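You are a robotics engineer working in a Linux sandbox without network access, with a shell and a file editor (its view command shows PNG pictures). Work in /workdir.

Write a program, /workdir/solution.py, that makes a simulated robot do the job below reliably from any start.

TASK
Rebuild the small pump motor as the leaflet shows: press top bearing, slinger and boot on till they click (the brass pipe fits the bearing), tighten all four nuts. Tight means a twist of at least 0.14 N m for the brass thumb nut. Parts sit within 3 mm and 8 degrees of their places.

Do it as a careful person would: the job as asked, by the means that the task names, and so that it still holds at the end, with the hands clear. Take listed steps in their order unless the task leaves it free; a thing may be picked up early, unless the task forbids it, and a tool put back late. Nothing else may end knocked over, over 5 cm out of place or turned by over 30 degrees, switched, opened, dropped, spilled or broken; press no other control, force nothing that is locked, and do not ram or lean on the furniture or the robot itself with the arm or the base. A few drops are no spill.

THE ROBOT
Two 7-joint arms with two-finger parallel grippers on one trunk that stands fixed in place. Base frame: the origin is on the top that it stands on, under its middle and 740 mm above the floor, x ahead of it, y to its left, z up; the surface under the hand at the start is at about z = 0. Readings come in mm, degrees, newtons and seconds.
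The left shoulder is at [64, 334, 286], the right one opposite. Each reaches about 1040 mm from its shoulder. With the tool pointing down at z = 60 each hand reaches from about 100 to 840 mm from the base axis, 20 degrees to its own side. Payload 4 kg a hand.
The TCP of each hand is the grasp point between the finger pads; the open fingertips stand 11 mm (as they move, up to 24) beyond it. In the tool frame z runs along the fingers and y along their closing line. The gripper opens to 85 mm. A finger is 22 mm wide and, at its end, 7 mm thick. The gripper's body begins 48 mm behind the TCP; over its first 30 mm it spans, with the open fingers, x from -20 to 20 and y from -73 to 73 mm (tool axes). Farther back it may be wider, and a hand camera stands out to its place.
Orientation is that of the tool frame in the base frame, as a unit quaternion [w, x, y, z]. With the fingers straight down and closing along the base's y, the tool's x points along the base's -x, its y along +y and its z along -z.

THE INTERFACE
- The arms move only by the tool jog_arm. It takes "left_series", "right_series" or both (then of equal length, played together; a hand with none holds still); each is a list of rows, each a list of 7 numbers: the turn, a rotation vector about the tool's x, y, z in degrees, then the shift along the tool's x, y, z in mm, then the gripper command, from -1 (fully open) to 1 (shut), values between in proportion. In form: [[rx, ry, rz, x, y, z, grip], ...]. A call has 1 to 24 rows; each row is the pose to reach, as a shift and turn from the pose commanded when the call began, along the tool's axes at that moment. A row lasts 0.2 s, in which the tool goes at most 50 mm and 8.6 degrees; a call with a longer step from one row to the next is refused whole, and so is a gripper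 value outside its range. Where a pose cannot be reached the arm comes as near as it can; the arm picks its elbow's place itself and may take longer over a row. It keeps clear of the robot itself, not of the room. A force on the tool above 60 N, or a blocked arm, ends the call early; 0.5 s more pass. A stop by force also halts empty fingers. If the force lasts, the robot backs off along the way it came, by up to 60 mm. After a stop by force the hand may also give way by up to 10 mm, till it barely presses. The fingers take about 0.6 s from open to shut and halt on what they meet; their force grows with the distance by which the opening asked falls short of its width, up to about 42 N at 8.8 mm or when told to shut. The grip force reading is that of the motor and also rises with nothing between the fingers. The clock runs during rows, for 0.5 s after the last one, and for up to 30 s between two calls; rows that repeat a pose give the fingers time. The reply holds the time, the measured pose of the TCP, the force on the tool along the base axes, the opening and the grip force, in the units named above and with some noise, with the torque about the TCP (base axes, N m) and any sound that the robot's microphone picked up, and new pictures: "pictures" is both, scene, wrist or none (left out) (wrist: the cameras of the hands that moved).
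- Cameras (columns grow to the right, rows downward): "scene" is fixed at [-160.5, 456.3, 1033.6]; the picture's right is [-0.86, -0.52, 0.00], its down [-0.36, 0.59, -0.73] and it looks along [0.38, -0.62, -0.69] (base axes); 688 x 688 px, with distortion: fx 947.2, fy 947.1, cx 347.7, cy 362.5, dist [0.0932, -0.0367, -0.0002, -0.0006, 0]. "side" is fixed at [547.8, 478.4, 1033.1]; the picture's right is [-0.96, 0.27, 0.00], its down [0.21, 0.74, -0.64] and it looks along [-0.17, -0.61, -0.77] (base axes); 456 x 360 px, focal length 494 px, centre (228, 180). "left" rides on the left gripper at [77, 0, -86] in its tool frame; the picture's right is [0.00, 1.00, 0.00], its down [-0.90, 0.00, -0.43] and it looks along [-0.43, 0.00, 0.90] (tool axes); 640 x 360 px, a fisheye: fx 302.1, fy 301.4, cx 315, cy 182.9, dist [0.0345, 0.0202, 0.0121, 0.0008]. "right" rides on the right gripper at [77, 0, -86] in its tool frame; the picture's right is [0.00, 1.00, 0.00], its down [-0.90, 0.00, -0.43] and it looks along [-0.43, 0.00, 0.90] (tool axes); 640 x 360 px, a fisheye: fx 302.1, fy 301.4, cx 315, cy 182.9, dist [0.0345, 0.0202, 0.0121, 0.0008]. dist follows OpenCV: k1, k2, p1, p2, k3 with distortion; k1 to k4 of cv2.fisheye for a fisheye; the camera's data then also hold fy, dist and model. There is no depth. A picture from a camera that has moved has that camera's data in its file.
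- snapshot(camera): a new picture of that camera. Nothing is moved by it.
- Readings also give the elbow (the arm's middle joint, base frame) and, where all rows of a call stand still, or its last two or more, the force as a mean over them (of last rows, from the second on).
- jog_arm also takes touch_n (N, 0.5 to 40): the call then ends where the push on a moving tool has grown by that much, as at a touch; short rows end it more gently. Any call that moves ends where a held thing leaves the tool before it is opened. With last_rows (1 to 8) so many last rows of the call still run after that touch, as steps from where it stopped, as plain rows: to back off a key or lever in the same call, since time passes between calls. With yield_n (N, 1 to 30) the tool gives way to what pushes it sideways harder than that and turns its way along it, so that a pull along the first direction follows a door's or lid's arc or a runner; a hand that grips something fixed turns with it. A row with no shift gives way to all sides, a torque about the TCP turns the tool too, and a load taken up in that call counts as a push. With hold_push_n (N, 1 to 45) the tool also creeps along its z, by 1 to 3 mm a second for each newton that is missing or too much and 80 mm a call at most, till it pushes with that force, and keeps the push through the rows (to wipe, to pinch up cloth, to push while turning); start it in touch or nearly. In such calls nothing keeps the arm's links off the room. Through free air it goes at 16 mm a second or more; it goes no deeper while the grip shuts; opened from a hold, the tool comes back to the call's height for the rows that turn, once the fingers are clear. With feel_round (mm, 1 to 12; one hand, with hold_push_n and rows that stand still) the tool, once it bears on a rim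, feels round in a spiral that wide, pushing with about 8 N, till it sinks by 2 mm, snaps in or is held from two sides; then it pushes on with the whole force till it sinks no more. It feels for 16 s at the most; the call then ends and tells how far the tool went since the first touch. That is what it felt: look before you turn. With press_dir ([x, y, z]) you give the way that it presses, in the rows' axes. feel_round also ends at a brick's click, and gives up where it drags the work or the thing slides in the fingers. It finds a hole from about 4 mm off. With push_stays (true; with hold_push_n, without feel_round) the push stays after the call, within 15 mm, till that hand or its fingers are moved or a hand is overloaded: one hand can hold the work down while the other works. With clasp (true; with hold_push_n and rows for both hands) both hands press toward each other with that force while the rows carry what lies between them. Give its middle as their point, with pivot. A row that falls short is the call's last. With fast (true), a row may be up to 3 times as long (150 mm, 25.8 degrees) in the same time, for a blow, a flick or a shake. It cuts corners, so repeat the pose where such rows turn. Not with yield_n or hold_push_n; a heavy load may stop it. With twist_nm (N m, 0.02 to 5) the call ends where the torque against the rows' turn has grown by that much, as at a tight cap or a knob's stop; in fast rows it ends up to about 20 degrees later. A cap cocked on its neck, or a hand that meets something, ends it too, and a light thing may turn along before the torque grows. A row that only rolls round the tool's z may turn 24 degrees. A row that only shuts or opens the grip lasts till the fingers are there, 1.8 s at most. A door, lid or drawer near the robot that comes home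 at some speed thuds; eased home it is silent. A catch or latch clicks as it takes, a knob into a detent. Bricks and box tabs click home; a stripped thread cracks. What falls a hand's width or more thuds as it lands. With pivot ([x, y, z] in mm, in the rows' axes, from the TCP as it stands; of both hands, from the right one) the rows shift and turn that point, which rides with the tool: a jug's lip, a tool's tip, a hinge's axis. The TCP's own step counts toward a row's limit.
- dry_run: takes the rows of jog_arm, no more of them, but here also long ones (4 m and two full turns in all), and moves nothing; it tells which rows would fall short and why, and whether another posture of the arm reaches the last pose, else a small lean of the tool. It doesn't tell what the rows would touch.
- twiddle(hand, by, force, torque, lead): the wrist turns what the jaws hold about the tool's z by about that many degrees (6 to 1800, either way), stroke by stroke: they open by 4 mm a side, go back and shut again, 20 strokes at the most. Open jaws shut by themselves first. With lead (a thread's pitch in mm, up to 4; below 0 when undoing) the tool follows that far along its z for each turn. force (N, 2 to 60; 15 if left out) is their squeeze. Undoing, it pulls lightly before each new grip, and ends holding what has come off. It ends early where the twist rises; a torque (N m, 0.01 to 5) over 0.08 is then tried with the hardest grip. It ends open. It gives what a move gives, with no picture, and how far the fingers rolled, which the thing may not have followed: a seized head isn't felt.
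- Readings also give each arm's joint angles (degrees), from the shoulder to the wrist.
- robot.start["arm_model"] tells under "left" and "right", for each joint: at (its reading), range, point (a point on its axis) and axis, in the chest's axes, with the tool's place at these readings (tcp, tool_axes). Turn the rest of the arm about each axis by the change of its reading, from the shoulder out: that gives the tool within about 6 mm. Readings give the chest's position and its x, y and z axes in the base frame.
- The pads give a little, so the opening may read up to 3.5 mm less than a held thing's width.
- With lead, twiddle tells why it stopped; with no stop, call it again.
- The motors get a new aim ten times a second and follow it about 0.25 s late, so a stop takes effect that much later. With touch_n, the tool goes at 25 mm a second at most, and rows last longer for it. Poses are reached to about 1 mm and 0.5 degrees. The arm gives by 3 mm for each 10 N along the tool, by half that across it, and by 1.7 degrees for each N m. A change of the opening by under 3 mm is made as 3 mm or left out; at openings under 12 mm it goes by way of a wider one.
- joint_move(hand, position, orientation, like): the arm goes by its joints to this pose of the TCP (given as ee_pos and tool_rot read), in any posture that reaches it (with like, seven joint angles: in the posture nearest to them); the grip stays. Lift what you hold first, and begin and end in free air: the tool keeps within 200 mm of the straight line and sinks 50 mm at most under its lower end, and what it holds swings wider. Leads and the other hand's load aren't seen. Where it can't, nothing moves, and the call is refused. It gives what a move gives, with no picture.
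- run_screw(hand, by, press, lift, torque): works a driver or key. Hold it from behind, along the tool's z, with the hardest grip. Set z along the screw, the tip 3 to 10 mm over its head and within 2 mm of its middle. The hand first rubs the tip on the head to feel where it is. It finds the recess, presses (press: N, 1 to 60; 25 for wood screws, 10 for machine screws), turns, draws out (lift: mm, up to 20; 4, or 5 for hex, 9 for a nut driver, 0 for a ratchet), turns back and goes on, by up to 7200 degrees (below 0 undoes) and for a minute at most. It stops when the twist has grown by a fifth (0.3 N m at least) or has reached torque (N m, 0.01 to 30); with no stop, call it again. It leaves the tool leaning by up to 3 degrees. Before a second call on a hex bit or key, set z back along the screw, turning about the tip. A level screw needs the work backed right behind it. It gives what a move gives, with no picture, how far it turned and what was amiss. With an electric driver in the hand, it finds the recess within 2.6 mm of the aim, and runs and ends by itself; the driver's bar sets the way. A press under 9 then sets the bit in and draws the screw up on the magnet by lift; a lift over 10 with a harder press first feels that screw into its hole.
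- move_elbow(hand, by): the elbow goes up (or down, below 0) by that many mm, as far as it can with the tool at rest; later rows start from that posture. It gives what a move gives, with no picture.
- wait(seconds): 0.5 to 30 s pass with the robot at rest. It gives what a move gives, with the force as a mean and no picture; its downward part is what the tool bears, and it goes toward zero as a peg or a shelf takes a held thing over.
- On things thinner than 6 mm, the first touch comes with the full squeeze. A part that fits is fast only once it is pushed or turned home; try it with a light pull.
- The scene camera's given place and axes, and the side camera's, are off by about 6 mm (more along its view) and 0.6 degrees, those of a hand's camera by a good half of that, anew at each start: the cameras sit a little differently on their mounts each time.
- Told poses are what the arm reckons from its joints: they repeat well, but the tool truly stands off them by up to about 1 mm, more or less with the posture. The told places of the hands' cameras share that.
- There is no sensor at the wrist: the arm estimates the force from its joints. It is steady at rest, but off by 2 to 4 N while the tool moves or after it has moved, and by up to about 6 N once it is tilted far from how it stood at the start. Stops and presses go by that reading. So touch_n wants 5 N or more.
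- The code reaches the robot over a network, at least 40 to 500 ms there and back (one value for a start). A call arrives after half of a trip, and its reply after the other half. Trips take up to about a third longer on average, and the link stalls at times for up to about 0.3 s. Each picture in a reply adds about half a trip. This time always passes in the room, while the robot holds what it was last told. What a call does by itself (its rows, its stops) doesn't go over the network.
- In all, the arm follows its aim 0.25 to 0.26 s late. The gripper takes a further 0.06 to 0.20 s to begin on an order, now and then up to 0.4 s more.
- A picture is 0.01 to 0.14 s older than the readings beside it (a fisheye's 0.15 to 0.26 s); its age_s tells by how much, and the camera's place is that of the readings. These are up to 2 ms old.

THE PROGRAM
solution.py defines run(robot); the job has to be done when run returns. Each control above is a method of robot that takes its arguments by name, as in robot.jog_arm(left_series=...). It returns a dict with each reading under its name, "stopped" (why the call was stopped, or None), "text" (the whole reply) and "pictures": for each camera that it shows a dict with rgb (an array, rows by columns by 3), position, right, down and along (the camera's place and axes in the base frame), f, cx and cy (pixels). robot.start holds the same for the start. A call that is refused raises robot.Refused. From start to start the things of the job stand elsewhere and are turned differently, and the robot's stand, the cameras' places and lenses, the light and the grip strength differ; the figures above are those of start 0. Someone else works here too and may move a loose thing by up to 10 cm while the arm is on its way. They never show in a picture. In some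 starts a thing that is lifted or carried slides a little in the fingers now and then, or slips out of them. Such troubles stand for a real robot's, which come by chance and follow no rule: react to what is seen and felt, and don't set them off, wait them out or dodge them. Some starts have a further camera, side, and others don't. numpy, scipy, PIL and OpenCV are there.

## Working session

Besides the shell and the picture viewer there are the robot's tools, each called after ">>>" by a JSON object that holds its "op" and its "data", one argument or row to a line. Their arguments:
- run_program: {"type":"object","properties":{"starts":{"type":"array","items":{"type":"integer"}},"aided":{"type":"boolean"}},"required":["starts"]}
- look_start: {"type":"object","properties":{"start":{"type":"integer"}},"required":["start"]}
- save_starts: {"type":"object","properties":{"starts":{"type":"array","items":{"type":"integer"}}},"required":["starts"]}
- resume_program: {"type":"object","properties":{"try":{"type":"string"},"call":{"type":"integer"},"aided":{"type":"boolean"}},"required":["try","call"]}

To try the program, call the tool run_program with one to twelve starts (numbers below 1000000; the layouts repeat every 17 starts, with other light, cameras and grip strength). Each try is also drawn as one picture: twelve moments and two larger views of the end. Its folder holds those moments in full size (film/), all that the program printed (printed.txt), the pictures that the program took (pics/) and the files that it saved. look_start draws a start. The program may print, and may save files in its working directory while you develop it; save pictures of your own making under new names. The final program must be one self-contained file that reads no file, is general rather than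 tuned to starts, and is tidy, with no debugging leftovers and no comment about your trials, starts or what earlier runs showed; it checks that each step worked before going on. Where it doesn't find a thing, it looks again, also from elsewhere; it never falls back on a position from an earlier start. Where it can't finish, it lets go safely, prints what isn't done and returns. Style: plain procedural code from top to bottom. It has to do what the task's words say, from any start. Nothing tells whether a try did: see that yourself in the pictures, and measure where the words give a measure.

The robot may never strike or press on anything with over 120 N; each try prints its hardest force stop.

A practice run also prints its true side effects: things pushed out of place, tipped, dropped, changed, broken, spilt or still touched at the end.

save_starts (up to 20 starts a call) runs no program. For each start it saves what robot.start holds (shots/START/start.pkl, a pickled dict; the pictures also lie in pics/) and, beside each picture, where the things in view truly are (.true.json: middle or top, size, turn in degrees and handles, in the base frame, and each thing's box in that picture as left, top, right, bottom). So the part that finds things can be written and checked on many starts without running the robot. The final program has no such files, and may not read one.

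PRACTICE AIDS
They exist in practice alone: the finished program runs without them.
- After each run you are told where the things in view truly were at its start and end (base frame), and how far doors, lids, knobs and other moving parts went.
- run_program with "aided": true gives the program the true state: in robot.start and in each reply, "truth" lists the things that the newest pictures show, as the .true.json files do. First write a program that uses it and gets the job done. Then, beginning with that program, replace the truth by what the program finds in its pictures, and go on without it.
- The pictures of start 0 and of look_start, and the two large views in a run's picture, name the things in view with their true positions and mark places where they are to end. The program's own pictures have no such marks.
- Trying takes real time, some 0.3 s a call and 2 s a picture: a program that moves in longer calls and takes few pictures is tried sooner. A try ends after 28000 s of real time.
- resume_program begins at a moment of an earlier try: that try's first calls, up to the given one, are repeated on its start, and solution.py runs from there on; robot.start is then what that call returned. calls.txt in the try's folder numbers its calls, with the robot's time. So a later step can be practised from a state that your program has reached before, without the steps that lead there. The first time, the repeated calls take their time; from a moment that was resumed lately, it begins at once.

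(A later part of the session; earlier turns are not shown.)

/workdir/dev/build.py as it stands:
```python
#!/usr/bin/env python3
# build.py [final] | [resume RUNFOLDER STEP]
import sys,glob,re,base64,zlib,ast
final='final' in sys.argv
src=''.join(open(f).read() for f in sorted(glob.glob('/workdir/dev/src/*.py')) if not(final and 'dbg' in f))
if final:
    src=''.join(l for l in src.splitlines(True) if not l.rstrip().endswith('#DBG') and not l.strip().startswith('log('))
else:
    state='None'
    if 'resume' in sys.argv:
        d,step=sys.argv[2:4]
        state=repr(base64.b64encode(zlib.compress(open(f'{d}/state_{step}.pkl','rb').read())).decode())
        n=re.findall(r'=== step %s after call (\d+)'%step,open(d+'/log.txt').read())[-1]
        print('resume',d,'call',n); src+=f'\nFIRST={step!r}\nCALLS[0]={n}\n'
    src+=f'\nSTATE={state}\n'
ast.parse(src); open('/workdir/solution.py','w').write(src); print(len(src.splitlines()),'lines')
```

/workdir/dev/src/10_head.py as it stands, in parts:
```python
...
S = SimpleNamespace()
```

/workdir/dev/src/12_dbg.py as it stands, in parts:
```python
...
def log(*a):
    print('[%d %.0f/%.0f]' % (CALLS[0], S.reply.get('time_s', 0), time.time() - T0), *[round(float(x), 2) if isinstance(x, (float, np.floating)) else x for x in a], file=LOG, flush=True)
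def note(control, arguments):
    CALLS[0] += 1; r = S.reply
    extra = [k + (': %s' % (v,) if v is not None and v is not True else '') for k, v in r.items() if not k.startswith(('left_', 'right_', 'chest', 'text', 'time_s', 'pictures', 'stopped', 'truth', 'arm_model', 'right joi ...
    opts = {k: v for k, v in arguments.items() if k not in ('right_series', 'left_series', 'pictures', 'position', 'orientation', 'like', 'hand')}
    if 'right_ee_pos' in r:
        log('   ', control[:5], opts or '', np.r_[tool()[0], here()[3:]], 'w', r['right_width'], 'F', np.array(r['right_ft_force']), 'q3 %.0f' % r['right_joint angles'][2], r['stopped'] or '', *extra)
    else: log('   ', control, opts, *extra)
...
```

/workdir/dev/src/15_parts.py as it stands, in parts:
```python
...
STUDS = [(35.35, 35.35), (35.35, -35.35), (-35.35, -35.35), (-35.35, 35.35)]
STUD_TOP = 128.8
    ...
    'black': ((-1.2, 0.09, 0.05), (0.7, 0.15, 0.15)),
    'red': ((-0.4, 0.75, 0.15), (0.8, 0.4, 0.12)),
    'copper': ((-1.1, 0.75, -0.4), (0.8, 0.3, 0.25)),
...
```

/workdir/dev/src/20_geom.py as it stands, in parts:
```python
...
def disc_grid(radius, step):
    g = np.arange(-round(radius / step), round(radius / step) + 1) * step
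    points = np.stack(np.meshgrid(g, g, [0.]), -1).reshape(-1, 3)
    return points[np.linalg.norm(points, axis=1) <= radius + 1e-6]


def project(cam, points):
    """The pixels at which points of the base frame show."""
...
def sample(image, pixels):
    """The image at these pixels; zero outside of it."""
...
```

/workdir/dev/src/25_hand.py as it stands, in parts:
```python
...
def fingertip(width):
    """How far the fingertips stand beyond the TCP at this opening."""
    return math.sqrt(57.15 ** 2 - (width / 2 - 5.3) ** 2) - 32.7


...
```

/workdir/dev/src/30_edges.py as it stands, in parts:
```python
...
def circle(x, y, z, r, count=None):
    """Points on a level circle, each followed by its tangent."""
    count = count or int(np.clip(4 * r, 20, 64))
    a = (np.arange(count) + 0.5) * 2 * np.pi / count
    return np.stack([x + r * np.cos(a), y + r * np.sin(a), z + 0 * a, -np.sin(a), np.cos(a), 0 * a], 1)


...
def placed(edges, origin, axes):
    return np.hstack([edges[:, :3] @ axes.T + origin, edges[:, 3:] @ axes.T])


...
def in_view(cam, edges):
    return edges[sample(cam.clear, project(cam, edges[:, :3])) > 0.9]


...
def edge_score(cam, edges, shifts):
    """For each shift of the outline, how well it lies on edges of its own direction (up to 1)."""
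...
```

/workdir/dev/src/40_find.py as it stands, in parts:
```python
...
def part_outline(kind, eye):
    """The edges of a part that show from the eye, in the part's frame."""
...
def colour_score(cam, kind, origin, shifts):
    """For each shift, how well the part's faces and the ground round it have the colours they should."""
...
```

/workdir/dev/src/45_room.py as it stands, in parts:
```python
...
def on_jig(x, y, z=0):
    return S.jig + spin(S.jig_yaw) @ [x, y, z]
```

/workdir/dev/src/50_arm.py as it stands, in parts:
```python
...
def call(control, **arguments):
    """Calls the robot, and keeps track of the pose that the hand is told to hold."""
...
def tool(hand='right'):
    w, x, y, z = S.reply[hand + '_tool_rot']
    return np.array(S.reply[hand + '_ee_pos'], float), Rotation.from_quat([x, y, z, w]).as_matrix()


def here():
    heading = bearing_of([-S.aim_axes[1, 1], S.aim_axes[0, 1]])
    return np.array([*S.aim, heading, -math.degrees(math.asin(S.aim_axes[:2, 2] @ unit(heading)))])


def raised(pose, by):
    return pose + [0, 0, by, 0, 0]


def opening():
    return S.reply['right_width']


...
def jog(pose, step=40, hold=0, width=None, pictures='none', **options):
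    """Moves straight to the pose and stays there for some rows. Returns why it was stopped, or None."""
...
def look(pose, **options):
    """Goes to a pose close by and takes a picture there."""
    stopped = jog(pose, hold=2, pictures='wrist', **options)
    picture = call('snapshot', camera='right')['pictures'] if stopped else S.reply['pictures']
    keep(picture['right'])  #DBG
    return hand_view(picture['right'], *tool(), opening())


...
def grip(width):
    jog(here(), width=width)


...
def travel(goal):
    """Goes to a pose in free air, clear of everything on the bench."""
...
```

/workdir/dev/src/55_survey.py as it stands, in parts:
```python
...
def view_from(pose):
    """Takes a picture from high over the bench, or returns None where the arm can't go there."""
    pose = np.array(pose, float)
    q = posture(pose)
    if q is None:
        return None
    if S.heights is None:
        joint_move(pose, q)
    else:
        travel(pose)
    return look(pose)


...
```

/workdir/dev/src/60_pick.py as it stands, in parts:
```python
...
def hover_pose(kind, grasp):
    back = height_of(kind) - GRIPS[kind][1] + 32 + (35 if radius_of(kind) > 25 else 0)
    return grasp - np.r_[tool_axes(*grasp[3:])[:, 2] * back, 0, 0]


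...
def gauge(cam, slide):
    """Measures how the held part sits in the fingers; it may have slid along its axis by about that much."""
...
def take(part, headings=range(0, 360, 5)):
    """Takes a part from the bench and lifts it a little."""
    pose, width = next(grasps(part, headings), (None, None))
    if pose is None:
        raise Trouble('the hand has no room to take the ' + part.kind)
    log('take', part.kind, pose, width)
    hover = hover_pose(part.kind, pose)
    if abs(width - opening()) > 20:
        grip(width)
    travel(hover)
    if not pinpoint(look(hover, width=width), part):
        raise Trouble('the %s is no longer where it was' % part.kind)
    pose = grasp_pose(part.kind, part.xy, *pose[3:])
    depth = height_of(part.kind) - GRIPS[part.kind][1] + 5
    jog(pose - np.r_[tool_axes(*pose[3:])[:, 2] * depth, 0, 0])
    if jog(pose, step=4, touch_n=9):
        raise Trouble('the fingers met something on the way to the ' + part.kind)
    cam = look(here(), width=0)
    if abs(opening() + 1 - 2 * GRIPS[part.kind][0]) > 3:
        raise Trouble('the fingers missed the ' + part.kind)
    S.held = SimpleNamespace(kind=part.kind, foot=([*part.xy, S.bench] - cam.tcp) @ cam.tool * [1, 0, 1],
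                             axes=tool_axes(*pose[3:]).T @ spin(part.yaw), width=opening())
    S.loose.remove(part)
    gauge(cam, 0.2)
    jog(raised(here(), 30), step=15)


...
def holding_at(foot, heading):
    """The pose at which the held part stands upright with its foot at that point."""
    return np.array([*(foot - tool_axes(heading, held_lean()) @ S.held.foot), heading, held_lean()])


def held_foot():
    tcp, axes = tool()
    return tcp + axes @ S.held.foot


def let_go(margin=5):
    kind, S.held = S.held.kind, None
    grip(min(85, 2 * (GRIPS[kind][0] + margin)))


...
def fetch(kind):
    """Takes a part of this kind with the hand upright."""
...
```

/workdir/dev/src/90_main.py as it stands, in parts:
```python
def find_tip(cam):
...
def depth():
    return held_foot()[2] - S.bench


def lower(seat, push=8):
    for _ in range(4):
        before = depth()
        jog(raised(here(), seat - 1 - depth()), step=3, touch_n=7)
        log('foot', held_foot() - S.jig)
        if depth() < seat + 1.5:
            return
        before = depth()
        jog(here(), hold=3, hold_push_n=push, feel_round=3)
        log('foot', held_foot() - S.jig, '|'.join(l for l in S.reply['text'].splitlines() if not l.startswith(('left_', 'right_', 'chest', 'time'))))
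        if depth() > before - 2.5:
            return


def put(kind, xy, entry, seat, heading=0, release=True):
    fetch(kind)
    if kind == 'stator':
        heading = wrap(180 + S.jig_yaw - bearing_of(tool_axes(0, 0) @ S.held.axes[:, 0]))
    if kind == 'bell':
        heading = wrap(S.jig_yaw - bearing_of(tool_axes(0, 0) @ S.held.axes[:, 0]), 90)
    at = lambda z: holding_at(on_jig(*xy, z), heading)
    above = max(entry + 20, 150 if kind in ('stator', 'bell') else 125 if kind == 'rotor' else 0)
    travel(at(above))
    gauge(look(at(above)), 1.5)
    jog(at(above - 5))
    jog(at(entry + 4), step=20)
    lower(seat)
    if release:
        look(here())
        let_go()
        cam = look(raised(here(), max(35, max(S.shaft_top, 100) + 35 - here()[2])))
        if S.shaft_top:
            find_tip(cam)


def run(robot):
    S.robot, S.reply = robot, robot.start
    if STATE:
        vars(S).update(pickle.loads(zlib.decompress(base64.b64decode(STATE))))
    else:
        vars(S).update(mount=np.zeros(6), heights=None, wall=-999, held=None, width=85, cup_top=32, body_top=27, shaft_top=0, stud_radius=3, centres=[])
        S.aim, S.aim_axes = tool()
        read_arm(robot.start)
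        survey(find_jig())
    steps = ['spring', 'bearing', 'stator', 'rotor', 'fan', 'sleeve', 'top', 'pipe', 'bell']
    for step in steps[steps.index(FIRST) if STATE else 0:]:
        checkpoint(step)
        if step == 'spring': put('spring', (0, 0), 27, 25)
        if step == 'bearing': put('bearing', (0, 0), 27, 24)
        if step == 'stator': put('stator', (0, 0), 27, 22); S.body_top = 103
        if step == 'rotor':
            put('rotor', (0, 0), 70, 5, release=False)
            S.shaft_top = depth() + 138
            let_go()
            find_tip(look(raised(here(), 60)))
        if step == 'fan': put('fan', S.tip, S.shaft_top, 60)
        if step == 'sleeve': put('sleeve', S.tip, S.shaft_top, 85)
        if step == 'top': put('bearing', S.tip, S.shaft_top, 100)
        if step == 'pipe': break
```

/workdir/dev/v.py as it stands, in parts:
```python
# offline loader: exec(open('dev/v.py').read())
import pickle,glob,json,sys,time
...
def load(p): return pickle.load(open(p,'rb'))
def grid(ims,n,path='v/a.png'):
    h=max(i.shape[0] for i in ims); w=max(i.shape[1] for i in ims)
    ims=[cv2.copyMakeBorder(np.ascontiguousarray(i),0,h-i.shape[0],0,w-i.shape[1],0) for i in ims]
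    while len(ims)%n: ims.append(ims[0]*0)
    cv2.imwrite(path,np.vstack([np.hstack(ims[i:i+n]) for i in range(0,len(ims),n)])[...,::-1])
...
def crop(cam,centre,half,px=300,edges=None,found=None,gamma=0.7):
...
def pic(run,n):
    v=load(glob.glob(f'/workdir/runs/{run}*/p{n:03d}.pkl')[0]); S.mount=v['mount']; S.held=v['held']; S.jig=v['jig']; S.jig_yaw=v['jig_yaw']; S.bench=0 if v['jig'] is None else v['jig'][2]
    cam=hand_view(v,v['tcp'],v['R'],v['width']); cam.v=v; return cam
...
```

View /workdir/v/a.png

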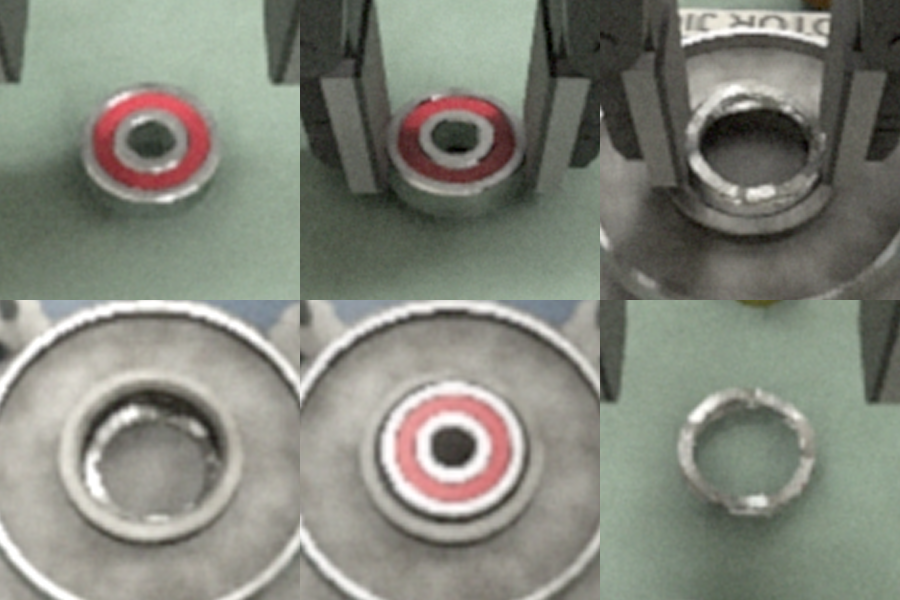

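```bash
cd /workdir && cat > /tmp/b.py <<'E'
exec(open('dev/v.py').read())
cam=pic('010_start9',17)
for xy in ((109,-110),(108.5,-109.7),(107.6,-106.7)):
    o=np.array([*xy,S.bench]); sh=disc_grid(1,0.5)
    e=edge_score(cam,in_view(cam,placed(part_outline('bearing',cam.eye-o),o,np.eye(3))),sh); c=colour_score(cam,'bearing',o,sh)
    print(e.max(),c.max(), sample(cam.tone,project(cam,circle(*xy,9,10.2,8)[:,:3])).round(2).tolist())
st=load('runs/010_start9/state_bearing.pkl'); print([(p.xy,p.sure) for p in st['loose'] if p.kind=='bearing'])
E
python3 /tmp/b.py
```

```text
0.7287277745555473 0.39669517 [[-1.6200000047683716, 1.399999976158142, 0.25], [-1.4900000095367432, 1.4299999475479126, 0.27000001072883606], [-1.309999942779541, 1.399999976158142, 0.27000001072883606], [-1.2599999904632568, 1.440000057220459, 0.3100000023841858], [-1.059999942779541, 1.4299999475479126, 0.3199999928474426], [-0.8299999833106995, 1.3899999856948853, 0.3199999928474426], [-0.8399999737739563, 1.3899999856948853, 0.30000001192092896], [-1.1299999952316284, 1.4199999570846558, 0.30000001192092896]]
0.7286767119331622 0.40759018 [[-1.6200000047683716, 1.399999976158142, 0.2199999988079071], [-1.440000057220459, 1.399999976158142, 0.2800000011920929], [-1.2400000095367432, 1.3300000429153442, 0.2199999988079071], [-1.25, 1.399999976158142, 0.3100000023841858], [-1.0800000429153442, 1.4199999570846558, 0.30000001192092896], [-0.8299999833106995, 1.3899999856948853, 0.3100000023841858], [-0.8500000238418579, 1.3899999856948853, 0.3100000023841858], [-1.149999976158142, 1.4199999570846558, 0.27000001072883606]]
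0.5473372537761338 0.4769283 [[-1.5700000524520874, 1.2699999809265137, 0.23999999463558197], [-0.33000001311302185, 0.23000000417232513, 0.10000000149011612], [0.14000000059604645, 0.1599999964237213, 0.12999999523162842], [-0.25999999046325684, 0.25999999046325684, 0.11999999731779099], [-1.100000023841858, 1.3799999952316284, 0.28999999165534973], [-0.4099999964237213, 0.699999988079071, 0.17000000178813934], [-0.009999999776482582, 0.20999999344348907, 0.12999999523162842], [-1.1399999856948853, 0.9300000071525574, 0.18000000715255737]]
[(array([ 109.65, -110.33]), 0.5882882205230008), (array([ 462.35, -386.43]), 0.4899640613631358)]
```

```bash
cd /workdir && python3 - <<'E'
p='dev/src/15_parts.py'; s=open(p).read()
s=s.replace("'red': ((-0.4, 0.75, 0.15), (0.8, 0.4, 0.12))","'red': ((-0.6, 1, 0.2), (0.9, 0.5, 0.14))"); open(p,'w').write(s)
p='dev/src/55_survey.py'; s=open(p).read()
s=s.replace('''    else:
        travel(pose)
    return look(pose)''','''    else:
        if opening() < 80:
            grip(85)
        travel(pose)
    return look(pose)'''); open(p,'w').write(s)
p='dev/src/12_dbg.py'; s=open(p).read()
s=s.replace("r['stopped'] or '', *extra","(r['stopped'] or '').replace('the force on the tool changed by as much as was asked','TOUCH').replace('(right hand)','').split('; the commanded')[0], *extra").replace(", 'q3 %.0f' % r['right_joint angles'][2]","")
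open(p,'w').write(s)
p='dev/src/90_main.py'; s=open(p).read()
s=s.replace("put('spring', (0, 0), 27, 25)","put('spring', (0, 0), 27, 25.5)").replace(""", '|'.join(l for l in S.reply['text'].splitlines() if not l.startswith(('left_', 'right_', 'chest', 'time'))))""",")")
open(p,'w').write(s)
E
python3 dev/build.py resume runs/010_start9 stator
```

```text
resume runs/010_start9 call 69
1134 lines
```

>>> {"op": "resume_program", "data": {
  "try": "010_start9",
  "call": 69
}}

```text
start 9: the program ran to its end; ended at 422 s after 102 calls; force stops 0; side effects: none; picture: runs/011_start9/film.png
truly, at the start (base frame, mm): wave spring middle [329.0, 178.0, 4.0], turned -3.0 degrees; small ball bearing middle [463.0, -384.0, 5.0], turned -80.0 degrees; small stator middle [252.0, -181.0, 40.0], turned -92.0 degrees; small rotor middle [170.0, -175.0, 69.0], turned -71.0 degrees; cooling fan middle [490.0, -266.0, 14.0], turned 2.0 degrees; brass shaft sleeve middle [283.0, 197.0, 6.0], turned 160.0 degrees; small end bell middle [212.0, -327.0, 16.0], turned 139.0 degrees; stud spacer middle [327.0, -115.0, 5.0], turned 111.0 degrees; stud spacer middle [478.0, 90.0, 5.0], turned -12.0 degrees; stud spacer middle [155.0, 165.0, 5.0], turned 87.0 degrees; stud spacer middle [395.0, 173.0, 5.0], turned -177.0 degrees; small capacitor middle [288.0, 14.0, 32.0], turned 172.0 degrees; small ball bearing middle [109.0, -110.0, 5.0], turned 170.0 degrees; brass thumb nut middle [231.0, -82.0, 7.0], turned 46.0 degrees; brass thumb nut middle [334.0, -238.0, 7.0], turned 8.0 degrees; brass thumb nut middle [273.0, -83.0, 7.0], turned -3.0 degrees
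truly, at the end (base frame, mm): wave spring middle [381.0, 68.0, 18.0], turned 20.0 degrees; small ball bearing middle [380.0, 68.0, 120.0], turned -164.0 degrees; small stator middle [380.0, 69.0, 62.0], turned -89.0 degrees; small rotor middle [380.0, 68.0, 91.0], turned -60.0 degrees; cooling fan middle [380.0, 68.0, 90.0], turned 41.0 degrees; brass shaft sleeve middle [380.0, 69.0, 110.0], turned 157.0 degrees; small end bell middle [212.0, -327.0, 16.0], turned 139.0 degrees; stud spacer middle [327.0, -115.0, 5.0], turned 111.0 degrees; stud spacer middle [478.0, 90.0, 5.0], turned -12.0 degrees; stud spacer middle [155.0, 165.0, 5.0], turned 87.0 degrees; stud spacer middle [395.0, 173.0, 5.0], turned -177.0 degrees; small capacitor middle [288.0, 14.0, 32.0], turned 172.0 degrees; small ball bearing middle [380.0, 68.0, 26.0], turned 156.0 degrees; brass thumb nut middle [231.0, -82.0, 7.0], turned 46.0 degrees; brass thumb nut middle [334.0, -238.0, 7.0], turned 8.0 degrees; brass thumb nut middle [273.0, -83.0, 7.0], turned -3.0 degrees
```

```bash
cd /workdir && cat > dev/lg.sh <<'E'
#!/bin/bash
# lg.sh RUN [from-step] : short log, only contact calls
f=$(ls -d /workdir/runs/$1*|head -1)/log.txt
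sed -n "/=== step ${2:-}/,\$p" $f | grep -v -E "picture|travel \[|joint  \[|jog_a  \[[^A-Z]*F \[[^]]*\] *$|   fit " | sed -E 's/^\[([0-9]+) [0-9/]+\] +/\1 /; s/ +/ /g' | cut -c1-220
E
chmod +x dev/lg.sh; dev/lg.sh 011
```

```text
69 === step stator after call 69
74 nameplate 178.0 4.0 [-2.8 -0.7] 0.34
74 take stator [ 253.1 -181.7 67.9 358. 0. ] 85
77 pinpoint stator [0. 0.] 0.33 (0.63, 0.53, 1)
79 jog_a {'touch_n': 9} [ 252.8 -181.8 67.2 -2. -0. ] w 85.3 F [-0.9 0.3 3.6] 
80 gauge stator 0.42 [0.18, 0.64, 0.11, 0.07] 0.44
84 gauge stator 0.45 [-0.54, -0.02, 0.55, -0.51] 0.53
87 jog_a {'touch_n': 7} [380.2 67.5 90.3 -0.3 -0.4] w 82.7 F [-0.4 0.2 -3.2] 
87 foot [-0.5 -0.1 22.1]
90 === step rotor after call 90
90 take rotor [ 170.5 -174.3 126.5 5. 5. ] 22
94 pinpoint rotor [ 0. -1.4] 0.45 (0.54, 0.84, 1)
96 jog_a {'touch_n': 9} [ 170.2 -176. 126.4 5. 5. ] w 21.6 F [0.1 0.3 2.6] 
97 gauge rotor 0.57 [-0.27, 0.54, 0.09, 0.01] 0.75
101 gauge rotor 0.54 [-0.91, 0.47, 0.68, 0.44] 0.7
104 jog_a {'touch_n': 7} [381.8 68.1 149.2 0. 5. ] w 9.7 F [-0.4 1.6 -0.4] stopped in row 21 : TOUCH
104 foot [ 0.6 -0.4 21.9]
105 jog_a {'hold_push_n': 8, 'feel_round': 3} [381.3 66.5 148.3 0. 5. ] w 9.7 F [-0.4 2.5 4.1] the right tool went since the first touch: [-0.5, -1.8, -0.6]
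105 foot [ 0.7 -0.3 21. ]
107 tip [-0.83, 0.28, 0.03] 0.56 0.69
107 === step fan after call 107
107 take fan [ 489.6 -267.7 45.9 325. 0. ] 29.6
109 pinpoint fan [0.7 0.7] 0.4 (0.6, 0.67, 1)
111 jog_a {'touch_n': 9} [ 490.8 -267.2 46. -35. -0. ] w 30.0 F [-0.9 0.3 3.6] 
112 gauge fan 0.5 [-0.25, 0.66, -0.07, -0.0] 0.64
116 gauge fan 0.47 [0.12, -0.05, -1.31, 0.0] 0.68
119 jog_a {'touch_n': 7} [380.3 67.3 122. 0. -0. ] w 18.1 F [0.8 1.9 2.3] stopped in row 23 : TOUCH
119 foot [-0.3 -0.1 77.2]
120 jog_a {'hold_push_n': 8, 'feel_round': 3} [380.6 69.8 120.9 0. -0. ] w 18.1 F [-0.9 -4.7 9.9] the right tool went since the first touch: [-0.5, 1.8, -1.0]
120 foot [-0.3 2. 76.1]
123 tip [-0.34, 0.04, 0.02] 0.64 0.68
123 === step sleeve after call 123
123 take sleeve [284.3 195.7 27.4 0. 0. ] 27.6
127 pinpoint sleeve [-1.4 0.7] 0.72 (0.85, 0.85, 1)
129 jog_a {'touch_n': 9} [282.8 196.3 27.5 0. -0. ] w 27.5 F [-0.8 0.4 3.6] 
130 gauge sleeve 0.81 [-0.0, 0.66, -0.0, 0.0] 0.77
135 gauge sleeve 0.79 [-0.25, 0.05, 0.22, 0.0] 0.72
138 jog_a {'touch_n': 7} [380. 67.8 130.8 0. 0. ] w 15.5 F [-1.6 0. 2.9] stopped in row 21 : TOUCH
138 foot [ -0.3 0.1 103.2]
139 jog_a {'hold_push_n': 8, 'feel_round': 3} [379.7 70.6 130.3 0. 0. ] w 15.5 F [-1.9 -1.9 10.9] the right tool went since the first touch: [-0.5, 2.1, -0.7]
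139 foot [ -0.5 2.9 102.7]
142 tip [-0.15, 0.07, 0.02] 0.64 0.68
142 === step top after call 142
142 take bearing [ 462.7 -382.1 28.1 85. 25. ] 42
146 pinpoint bearing [-0.7 2.1] 0.38 (0.65, 0.58, 1)
148 jog_a {'touch_n': 9} [ 463.4 -380.3 28. 85. 25. ] w 42.4 F [-0.4 1.2 3.1] 
149 gauge bearing 0.62 [-0.54, 0.54, 0.0, -0.0] 0.37
150 set aside bearing [ 462.1 -328.6 28. 61.6 25. ]
153 jog_a {'touch_n': 6} [ 462.5 -328.7 28.5 61.6 25. ] w 30.0 F [-1.8 2.7 2.3] stopped in row 5 : TOUCH
155 take bearing [ 460.8 -333.1 27.6 60. 0. ] 42
157 pinpoint bearing [0. 1.4] 0.41 (0.72, 0.57, 1)
159 jog_a {'touch_n': 9} [ 461. -332.5 27.2 60. -0. ] w 40.3 F [-1.1 -1.3 2.8] 
160 gauge bearing 0.69 [0.06, 0.6, 0.03, 0.0] 0.62
164 gauge bearing 0.81 [0.27, 0.15, -0.02, -0.0] 0.84
167 jog_a {'touch_n': 7} [380.3 68. 143.1 0. 0. ] w 30.0 F [-1.3 1.4 1.6] stopped in row 19 : TOUCH
167 foot [ 0.2 0.3 115.7]
168 jog_a {'hold_push_n': 8, 'feel_round': 3} [380.5 71.1 142.9 0. 0. ] w 30.0 F [-2. -1.9 9.6] the right tool went since the first touch: [0.0, 2.9, -0.1]
168 foot [ 0.4 3.3 115.5]
171 tip [-1.25, 0.8, 0.0] 0.84 0.57
171 === step pipe after call 171
```

```bash
cd /workdir && tail -12 runs/011_start9/calls.txt | cut -c1-250; grep -i -c -E "click|sound" runs/011_start9/calls.txt; grep picture runs/011_start9/log.txt | cut -c1-60 | tail -22 | sed -E 's/\[[0-9]+ [0-9/]+\] +picture//' | tr '\n' ';'; ls runs/011_start9/film
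```

```text
160 382.5 s jog_arm
161 383.8 s jog_arm
162 385.2 s jog_arm
163 391.7 s joint_move
164 393.1 s jog_arm
165 394.2 s jog_arm
166 395.2 s jog_arm
167 399.7 s jog_arm
168 417.1 s jog_arm
169 418.4 s jog_arm
170 420.2 s jog_arm
171 421.7 s jog_arm
0
 6 stator; 7 rotor; 8 rotor; 9 rotor; 10 rotor; 11 fan; 12 fan; 13 fan; 14 fan; 15 fan; 16 sleeve; 17 sleeve; 18 sleeve; 19 sleeve; 20 sleeve; 21 top; 22 top; 23 top; 24 top; 25 top; 26 top; 27 top;00_0s.png
01_22s.png
02_48s.png
03_71s.png
04_88s.png
05_123s.png
06_154s.png
07_186s.png
08_219s.png
09_273s.png
10_366s.png
11_422s.png
```

View /workdir/runs/011_start9/film.png

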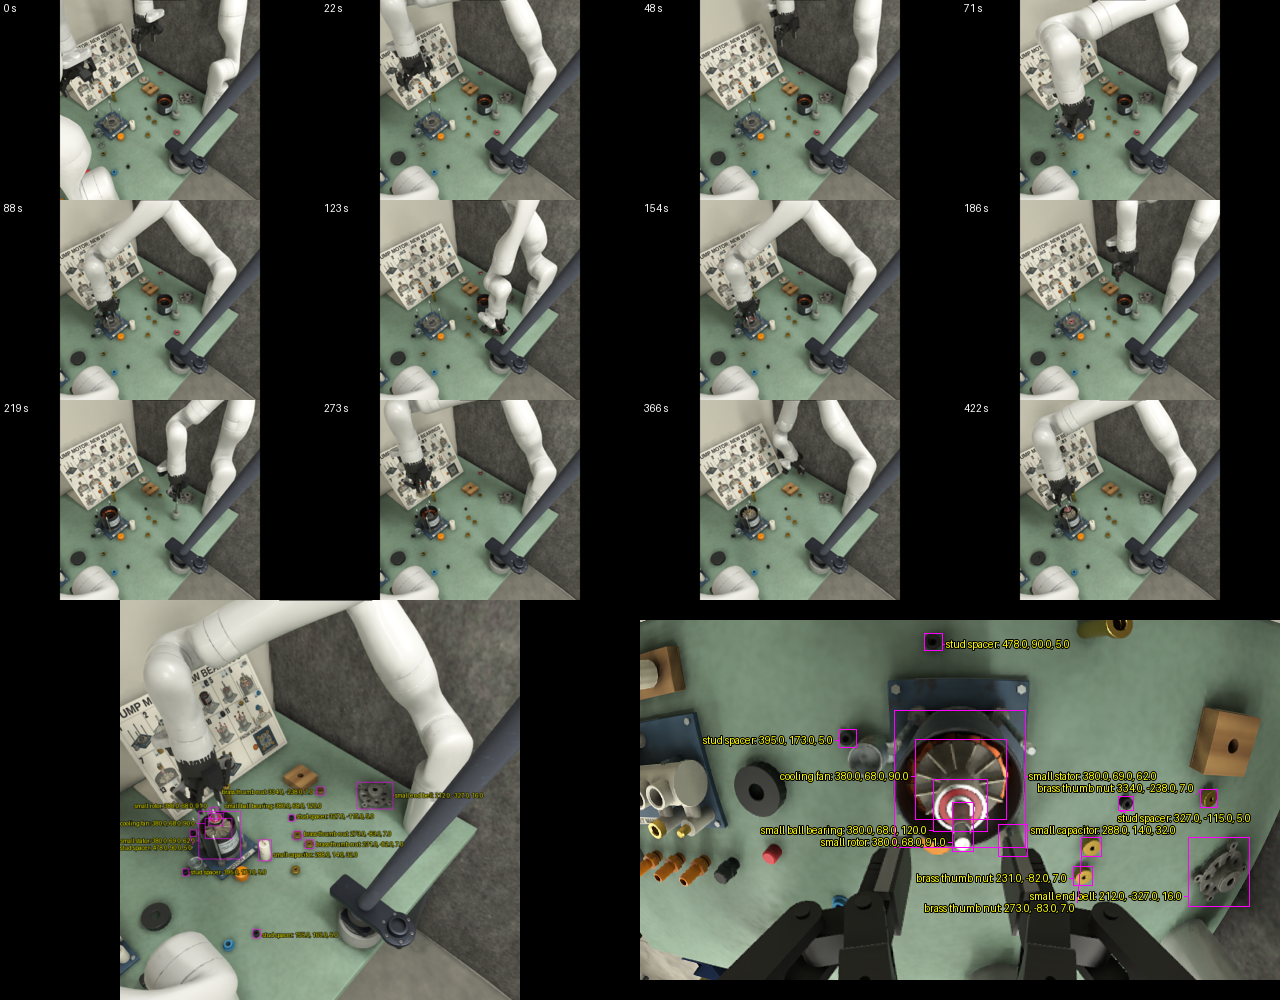

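```bash
cd /workdir && python3 - <<'E'
p='dev/src/12_dbg.py'; s=open(p).read()
s=s.replace("    opts = {","    extra += ['TEXT ' + l for l in r.get('text', '').splitlines() if any(w in l.lower() for w in ('click', 'sound', 'thud', 'crack', 'heard')) and not any(l[:12] in e for e in extra)]\n    opts = {")
open(p,'w').write(s)
p='dev/src/90_main.py'; s=open(p).read()
s=s.replace("""        if S.shaft_top:
            find_tip(cam)
""","""        if S.shaft_top and S.body_top < 110:
            find_tip(cam)
""")
s=s.replace("""def put(kind, xy, entry, seat, heading=0, release=True):
    fetch(kind)
""","""def press():
    for force in (12, 20, 30, 40):
        jog(here(), hold=7, hold_push_n=force)
        log('foot', S.held and held_foot() - S.jig)


def put(kind, xy, entry, seat, heading=0, release=True):
    fetch(kind)
""")
s=s.replace("'pipe', 'bell']","'pipe', 'bell', 'spacer0', 'spacer1', 'spacer2', 'spacer3', 'nut0', 'nut1', 'nut2', 'nut3', 'slinger', 'capacitor', 'boot', 'end']")
s=s.replace("""        if step == 'pipe': break
""","""        if step == 'pipe':
            home = [p.xy for p in S.loose if p.kind == 'pipe'][0]
            put('pipe', S.tip, S.shaft_top, 124.5, release=False)
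            press()
            gauge(look(raised(here(), 55)), 1.5)
            pose = holding_at(np.r_[home, S.bench], S.took)
            travel(raised(pose, 30))
            jog(raised(pose, 5))
            jog(raised(pose, -3), step=1.5, touch_n=6)
            let_go()
            S.loose.append(SimpleNamespace(kind='pipe', xy=home, yaw=0))
            jog(hover_pose('pipe', here()))
        if step == 'bell':
            put('bell', (0, 0), 138, 104); S.body_top = 135
        if step[:-1] == 'spacer':
            put('spacer', STUDS[int(step[-1])], STUD_TOP, 116, heading=-45 if step[-1] in '02' else 45); S.stud_radius = 8
        if step[:-1] == 'nut':
            put('nut', STUDS[int(step[-1])], STUD_TOP, 126.5, heading=-45 if step[-1] in '02' else 45, release=False); S.stud_radius = 11
            look(here())
            S.held = None
            call('twiddle', hand='right', by=1800, lead=2, torque=0.2)
            log(S.reply['text'])
            S.width = opening()
            look(raised(here(), 40))
            break
""")
open(p,'w').write(s)
p='dev/src/60_pick.py'; s=open(p).read()
s=s.replace("    S.loose.remove(part)\n    gauge","    S.loose.remove(part)\n    S.took = pose[3]\n    gauge"); open(p,'w').write(s)
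E
python3 dev/build.py resume runs/011_start9 pipe
```

```text
resume runs/011_start9 call 171
1166 lines
```

>>> {"op": "resume_program", "data": {
  "try": "011_start9",
  "call": 171
}}

```text
start 9: the program crashed; ended at 454 s after 18 calls; force stops 0; side effects: cm pipe is still touched; picture: runs/012_start9/film.png
truly, at the start (base frame, mm): wave spring middle [329.0, 178.0, 4.0], turned -3.0 degrees; small ball bearing middle [463.0, -384.0, 5.0], turned -80.0 degrees; small stator middle [252.0, -181.0, 40.0], turned -92.0 degrees; small rotor middle [170.0, -175.0, 69.0], turned -71.0 degrees; cooling fan middle [490.0, -266.0, 14.0], turned 2.0 degrees; brass shaft sleeve middle [283.0, 197.0, 6.0], turned 160.0 degrees; small end bell middle [212.0, -327.0, 16.0], turned 139.0 degrees; stud spacer middle [327.0, -115.0, 5.0], turned 111.0 degrees; stud spacer middle [478.0, 90.0, 5.0], turned -12.0 degrees; stud spacer middle [155.0, 165.0, 5.0], turned 87.0 degrees; stud spacer middle [395.0, 173.0, 5.0], turned -177.0 degrees; small capacitor middle [288.0, 14.0, 32.0], turned 172.0 degrees; small ball bearing middle [109.0, -110.0, 5.0], turned 170.0 degrees; brass thumb nut middle [231.0, -82.0, 7.0], turned 46.0 degrees; brass thumb nut middle [334.0, -238.0, 7.0], turned 8.0 degrees; brass thumb nut middle [273.0, -83.0, 7.0], turned -3.0 degrees
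truly, at the end (base frame, mm): small ball bearing middle [381.0, 71.0, 120.0], turned -167.0 degrees; small stator middle [380.0, 69.0, 62.0], turned -89.0 degrees; small rotor middle [380.0, 70.0, 91.0], turned -60.0 degrees; cooling fan middle [381.0, 70.0, 90.0], turned 40.0 degrees; brass shaft sleeve middle [381.0, 71.0, 109.0], turned 155.0 degrees; small end bell middle [212.0, -327.0, 16.0], turned 139.0 degrees; stud spacer middle [327.0, -115.0, 5.0], turned 111.0 degrees; stud spacer middle [478.0, 90.0, 5.0], turned -12.0 degrees; stud spacer middle [155.0, 165.0, 5.0], turned 87.0 degrees; stud spacer middle [395.0, 173.0, 5.0], turned -177.0 degrees; small capacitor middle [288.0, 14.0, 32.0], turned 172.0 degrees; small ball bearing middle [380.0, 68.0, 26.0], turned 156.0 degrees; brass thumb nut middle [231.0, -82.0, 7.0], turned 46.0 degrees; brass thumb nut middle [334.0, -238.0, 7.0], turned 8.0 degrees; brass thumb nut middle [273.0, -83.0, 7.0], turned -3.0 degrees; brass thumb nut middle [203.0, -4.0, 7.0], turned 29.0 degrees
Traceback (most recent call last):
  File "solution.py", line 1140, in run
    press()
    ~~~~~^^
  File "solution.py", line 1089, in press
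    jog(here(), hold=7, hold_push_n=force)
    ~~~^^^^^^^^^^^^^^^^^^^^^^^^^^^^^^^^^^^
  File "solution.py", line 718, in jog
    return call('jog_arm', right_series=rows, pictures=pictures, **options)['stopped']
           ~~~~^^^^^^^^^^^^^^^^^^^^^^^^^^^^^^^^^^^^^^^^^^^^^^^^^^^^^^^^^^^^
  File "solution.py", line 657, in call
    raise Trouble('the %s slipped out of the fingers' % kind)
<run_path>.Trouble: the pipe slipped out of the fingers
```

```bash
cd /workdir && dev/lg.sh 012; cat > /tmp/b.py <<'E'
exec(open('dev/v.py').read())
ims=[]
for n in (1,2,3):
    cam=pic('012_start9',n); ims.append(crop(cam,cam.tcp+cam.tool@[0,0,45],55,330))
ims.append(cv2.resize(cv2.imread(sorted(glob.glob('runs/012_start9/film/*'))[-1])[300:450,130:280,::-1],(330,330),interpolation=cv2.INTER_CUBIC))
grid(ims,4)
E
python3 /tmp/b.py
```

```text
171 === step pipe after call 171
171 take pipe [496.3 -46.4 72.3 315. 0. ] 32.4
174 pinpoint pipe [0. 0.] 0.62 (0.68, 0.91, 1)
176 jog_a {'touch_n': 9} [496.5 -47. 72. -45. -0. ] w 32.3 F [-0.1 1.9 0.8] 
177 gauge pipe 0.67 [0.72, 0.43, -0.01, -0.02] 0.44
182 gauge pipe 0.67 [-0.13, -0.05, -0.85, -0.89] 0.54
185 jog_a {'touch_n': 7} [378.8 67.9 196.9 0. -0.9] w 21.6 F [-1.5 1.2 6.1] 
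185 foot [ -0.4 0.4 125.4]
186 jog_a {'hold_push_n': 12} [379.1 68.5 196.3 0. -0.9] w 21.6 F [-1.4 0.9 11.7] 
186 foot [ 0. 1.3 124.8]
187 jog_a {'hold_push_n': 20} [380.2 69.9 195.6 0. -0.9] w 21.6 F [-1.6 -0.5 19.2] 
187 foot [ 1.4 3. 124.1]
188 jog_a {'hold_push_n': 30} [379.9 70.1 170.9 0. -0.9] w 22.5 F [ 0.1 -1.1 15.4] 
188 foot [ 0.8 3.2 99.4]
189 jog_a {'hold_push_n': 40} [382.1 71.4 156.1 0. -0.9] w 16.0 F [-2.6 -3.8 37.2] 
```

View /workdir/v/a.png

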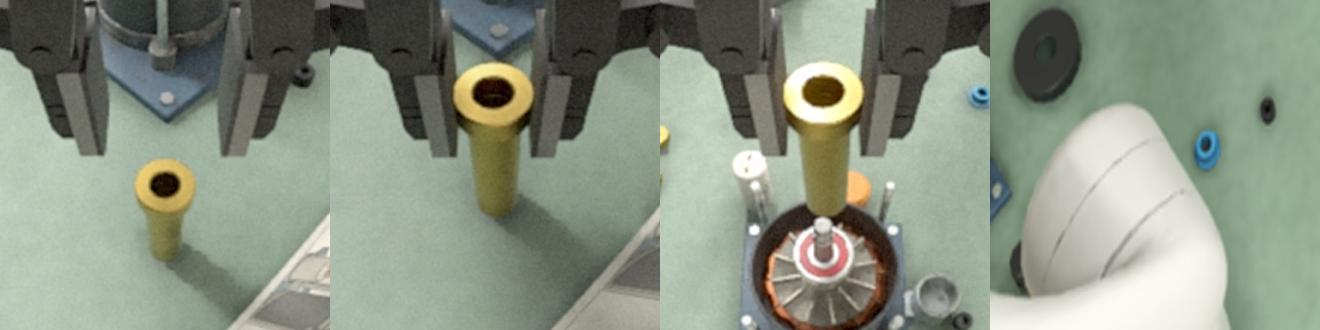

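```bash
cd /workdir && python3 - <<'E'
p='dev/src/12_dbg.py'; s=open(p).read()
a=s.index("    extra += ['TEXT"); b=s.index("    opts = {")
s=s[:a]+"    extra += ['TEXT ' + l for l in r.get('text', '').splitlines() if l.strip() and not l.startswith(('left_', 'right_', 'chest', 'time_s', 'right joints', 'left joints', 'stopped')) and not any(l[:12] in e for e in extra)]\n"+s[b:]
open(p,'w').write(s)
p='dev/src/90_main.py'; s=open(p).read()
a=s.index("def press():"); b=s.index("def put(")
s=s[:a]+'''def press(xy, top, forces=(10, 20, 30, 38)):
    pose = np.array([*on_jig(*xy, top + fingertip(0)), here()[3], 0])
    jog(raised(pose, 25))
    jog(raised(pose, 6), width=0, hold=3)
    jog(raised(pose, -3), step=1, touch_n=5)
    log('touch', tool()[0][2] - fingertip(0) - S.bench)
    z = tool()[0][2]
    for force in forces:
        jog(np.r_[here()[:2], z - 0.3 * force, here()[3:]], step=1, hold=3)
        log('pressed', tool()[0][2] - fingertip(0) - S.bench)
    jog(raised(pose, 20))


'''+s[b:]
s=s.replace("jog(raised(here(), seat - 1 - depth()), step=3, touch_n=7)","""if depth() > seat + 14:
            jog(raised(here(), seat + 8 - depth()), step=3, touch_n=7)
        if depth() < seat + 14:
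            jog(raised(here(), seat - 1 - depth()), step=1, touch_n=5)""")
s=s.replace("put('bearing', S.tip, S.shaft_top, 100)","""put('bearing', S.tip, S.shaft_top, 118); look(np.array([*on_jig(-60, 0, 150), 180, 20]))""" if 0 else "put('bearing', S.tip, S.shaft_top, 118); view_from([*on_jig(-110, 0, 190), 180, 35])")
a=s.index("            put('pipe'"); b=s.index("            pose = holding_at(np.r_[home")
s=s[:a]+'''            put('pipe', S.tip, S.shaft_top, 125, release=False)
            held, pose, top = S.held, here(), depth() + 66
            let_go()
            press(S.tip, top)
            look(raised(pose, 45), width=32)
            jog(pose, step=4, touch_n=9)
            grip(0)
            S.held = held
            gauge(look(raised(here(), 55), step=10), 1.5)
'''+s[b:]
s=s.replace("""        if step == 'bell':
""","""            view_from([*on_jig(-110, 0, 190), 180, 35])
            break
        if step == 'bell':
""")
open(p,'w').write(s)
E
python3 dev/build.py resume runs/011_start9 top
```

```text
resume runs/011_start9 call 142
1184 lines
```

>>> {"op": "resume_program", "data": {
  "try": "011_start9",
  "call": 142
}}

```text
start 9: the program ran to its end; ended at 498 s after 71 calls; force stops 0; side effects: none; picture: runs/013_start9/film.png
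truly, at the start (base frame, mm): wave spring middle [329.0, 178.0, 4.0], turned -3.0 degrees; small ball bearing middle [463.0, -384.0, 5.0], turned -80.0 degrees; small stator middle [252.0, -181.0, 40.0], turned -92.0 degrees; small rotor middle [170.0, -175.0, 69.0], turned -71.0 degrees; cooling fan middle [490.0, -266.0, 14.0], turned 2.0 degrees; brass shaft sleeve middle [283.0, 197.0, 6.0], turned 160.0 degrees; small end bell middle [212.0, -327.0, 16.0], turned 139.0 degrees; stud spacer middle [327.0, -115.0, 5.0], turned 111.0 degrees; stud spacer middle [478.0, 90.0, 5.0], turned -12.0 degrees; stud spacer middle [155.0, 165.0, 5.0], turned 87.0 degrees; stud spacer middle [395.0, 173.0, 5.0], turned -177.0 degrees; small capacitor middle [288.0, 14.0, 32.0], turned 172.0 degrees; small ball bearing middle [109.0, -110.0, 5.0], turned 170.0 degrees; brass thumb nut middle [231.0, -82.0, 7.0], turned 46.0 degrees; brass thumb nut middle [334.0, -238.0, 7.0], turned 8.0 degrees; brass thumb nut middle [273.0, -83.0, 7.0], turned -3.0 degrees
truly, at the end (base frame, mm): small ball bearing middle [380.0, 68.0, 120.0], turned -162.0 degrees; small stator middle [380.0, 69.0, 62.0], turned -89.0 degrees; small rotor middle [380.0, 68.0, 91.0], turned -64.0 degrees; cooling fan middle [380.0, 68.0, 90.0], turned 38.0 degrees; brass shaft sleeve middle [380.0, 68.0, 110.0], turned 154.0 degrees; small end bell middle [212.0, -327.0, 16.0], turned 139.0 degrees; stud spacer middle [327.0, -115.0, 5.0], turned 111.0 degrees; stud spacer middle [478.0, 90.0, 5.0], turned -12.0 degrees; stud spacer middle [155.0, 165.0, 5.0], turned 87.0 degrees; stud spacer middle [395.0, 173.0, 5.0], turned -177.0 degrees; small capacitor middle [288.0, 14.0, 32.0], turned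 172.0 degrees; small ball bearing middle [380.0, 68.0, 26.0], turned 156.0 degrees; brass thumb nut middle [231.0, -82.0, 7.0], turned 46.0 degrees; brass thumb nut middle [334.0, -238.0, 7.0], turned 8.0 degrees; brass thumb nut middle [273.0, -83.0, 7.0], turned -3.0 degrees; brass thumb nut middle [203.0, -4.0, 7.0], turned 29.0 degrees
```

```bash
cd /workdir && sed -n '/^\[16[4-9]/,$p' runs/013_start9/log.txt | grep -v -E "travel|joint|take|pinp|fit " | sed -E 's/^\[([0-9]+) [0-9/]+\] +/\1 /; s/ +/ /g' | cut -c1-200
```

```text
164 jog_a [379.6 67.6 207. 0. 0. ] w 30.0 F [-0.3 0.7 0.3] 
164 picture 5 top
164 gauge bearing 0.78 [0.26, 0.27, 0.21, -0.0] 0.82
165 jog_a [379.7 67.7 201.7 0. 0. ] w 30.0 F [0. 0.7 1.5] 
166 jog_a [379.8 67.9 191. 0. 0. ] w 30.0 F [-1.5 -0.2 2.3] 
167 jog_a {'touch_n': 7} [379.5 67.8 154.1 0. 0. ] w 30.0 F [-0.6 1.2 2.5] 
168 jog_a {'touch_n': 5} [379.5 67.7 144.9 0. 0. ] w 30.0 F [0. 1. 1.5] 
168 foot [ -0.3 -0. 116.8]
169 jog_a [379.5 67.7 145. 0. 0. ] w 30.0 F [0.1 1.1 1.3] 
169 picture 6 top
170 jog_a [379.5 67.7 145. 0. 0. ] w 40.3 F [-0.3 1.6 2.3] 
171 jog_a [379.4 67.7 194.7 0. 0. ] w 40.3 F [-1.7 0.3 0.4] 
171 picture 7 top
171 tip [-0.63, 0.12, 0.01] 0.65 0.56
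172 jog_a [379.4 67.7 194.3 0. 0. ] w 85.3 F [-1.8 0.4 0.4] 
174 jog_a [270.6 67.7 190.3 180. 35. ] w 85.3 F [-2.4 0.5 4.1] 
174 picture 8 top
174 === step pipe after call 174
175 jog_a [270.5 67.8 190.4 180. 35. ] w 32.8 F [-3. 0.7 1.1] 
177 jog_a [496.5 -46.3 121.8 -45. -0. ] w 32.8 F [-1. 0.4 2.7] 
178 jog_a [496.4 -46.3 122.3 -45. -0. ] w 32.8 F [-1.1 0.4 2.4] 
178 picture 9 pipe
179 jog_a [497.1 -47. 95. -45. -0. ] w 32.8 F [0.3 0.5 1.1] 
180 jog_a {'touch_n': 9} [496.9 -47. 71.9 -45. -0. ] w 32.8 F [-1.1 0.4 1. ] 
181 jog_a [496.8 -46.8 72.8 -45. -0. ] w 21.6 F [-0.8 0.3 1.7] 
181 picture 10 pipe
181 gauge pipe 0.67 [0.35, 0.31, -0.01, -0.02] 0.42
182 jog_a [496.8 -46.6 103. -45. -0. ] w 21.6 F [-0.9 -0.5 1.6] 
183 jog_a [496.5 -47.3 132.2 -45. -0. ] w 21.6 F [-0.5 1.1 1.2] 
185 jog_a [379.2 68.1 251.9 0. -0. ] w 21.6 F [-1.1 0.6 -0.4] 
186 jog_a [378.9 67.8 251.4 0. -0. ] w 21.6 F [-0.7 0.6 0.7] 
186 picture 11 pipe
186 gauge pipe 0.69 [-0.58, 0.19, -0.75, -0.81] 0.68
187 jog_a [379.8 67. 246.1 0. -0.8] w 21.6 F [-2.4 1. 0.3] 
188 jog_a [379.5 67.1 235.3 0. -0.8] w 21.6 F [-0.1 0.3 3.1] 
189 jog_a {'touch_n': 7} [379.4 67.2 204.8 0. -0.8] w 21.6 F [-1.6 0.8 1.3] 
190 jog_a {'touch_n': 5} [380.1 67.3 197.3 0. -0.8] w 21.6 F [ 0.6 -0.2 3.5] 
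190 foot [ 0.1 -0.3 125.3]
191 jog_a [380.1 67.3 195.8 0. -0.8] w 30.9 F [ 0.2 -0.7 1. ] 
192 jog_a [379.5 67.2 240.7 0. -0. ] w 30.9 F [-2.8 -0.1 1.9] 
193 jog_a [379.8 66.8 221.6 0. -0. ] w 0.0 F [-0.8 0.2 0.9] 
194 jog_a {'touch_n': 5} [380.1 67.2 212.8 0. -0. ] w 0.0 F [-0.4 0.1 2.7] 
194 touch 188.59
195 jog_a [380.2 67.8 213.1 0. -0. ] w 0.0 F [-2. -0.2 8.3] 
195 pressed 188.89
196 jog_a [380.6 68.9 212.9 0. -0. ] w 0.0 F [-1.8 -2.1 16.8] 
196 pressed 188.69
197 jog_a [381.4 70.1 213. 0. -0. ] w 0.0 F [-2.1 -1.6 30. ] 
197 pressed 188.79
198 jog_a [382.3 72. 212.7 0. -0. ] w 0.0 F [-2.5 -2.7 48.6] 
198 pressed 188.49
199 jog_a [379.2 64. 212.9 0. -0. ] w 0.0 F [-0.9 2.1 13.8] 
200 jog_a [377.9 65.7 233.7 0. -0.8] w 31.9 F [-1.3 0.9 1.7] 
200 picture 12 pipe
201 jog_a {'touch_n': 9} [379.4 67. 195.9 0. -0.8] w 31.9 F [-2.1 1.3 1.6] 
202 jog_a [379.6 67.2 196.6 0. -0.8] w 21.6 F [-1.4 1.4 2.7] 
203 jog_a [379.5 67.1 251. 0. -0.8] w 21.6 F [-1.3 0.8 -0.4] 
203 picture 13 pipe
203 gauge pipe 0.7 [2.02, 0.2, 0.05, -0.78] 0.69
205 jog_a [495.6 -44. 102. -45. -1.6] w 21.6 F [0.9 0.1 0.8] 
206 jog_a [495.1 -44.7 76.7 -45. -1.6] w 21.6 F [-2. 1.5 1. ] 
207 jog_a {'touch_n': 6} [494.9 -44.6 72.4 -45. -1.6] w 21.6 F [-1.3 0.3 2.2] stopped in row 6 : TOUCH
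208 jog_a [494.9 -44.7 72.3 -45. -1.6] w 30.9 F [-1.3 0.1 2.1] 
209 jog_a [493.8 -42.9 122.5 -45. -1.6] w 30.9 F [-1.3 0.7 0.6] 
210 jog_a [494. -42.9 122.1 -45. -1.6] w 85.3 F [-1.3 0.3 1.1] 
211 jog_a [493.7 -42.9 245.5 -45. -1.6] w 85.3 F [0.1 0.4 0.7] 
213 jog_a [270.5 66.9 189.7 180. 35. ] w 85.3 F [-1. 0.6 2.8] 
213 picture 14 pipe
```

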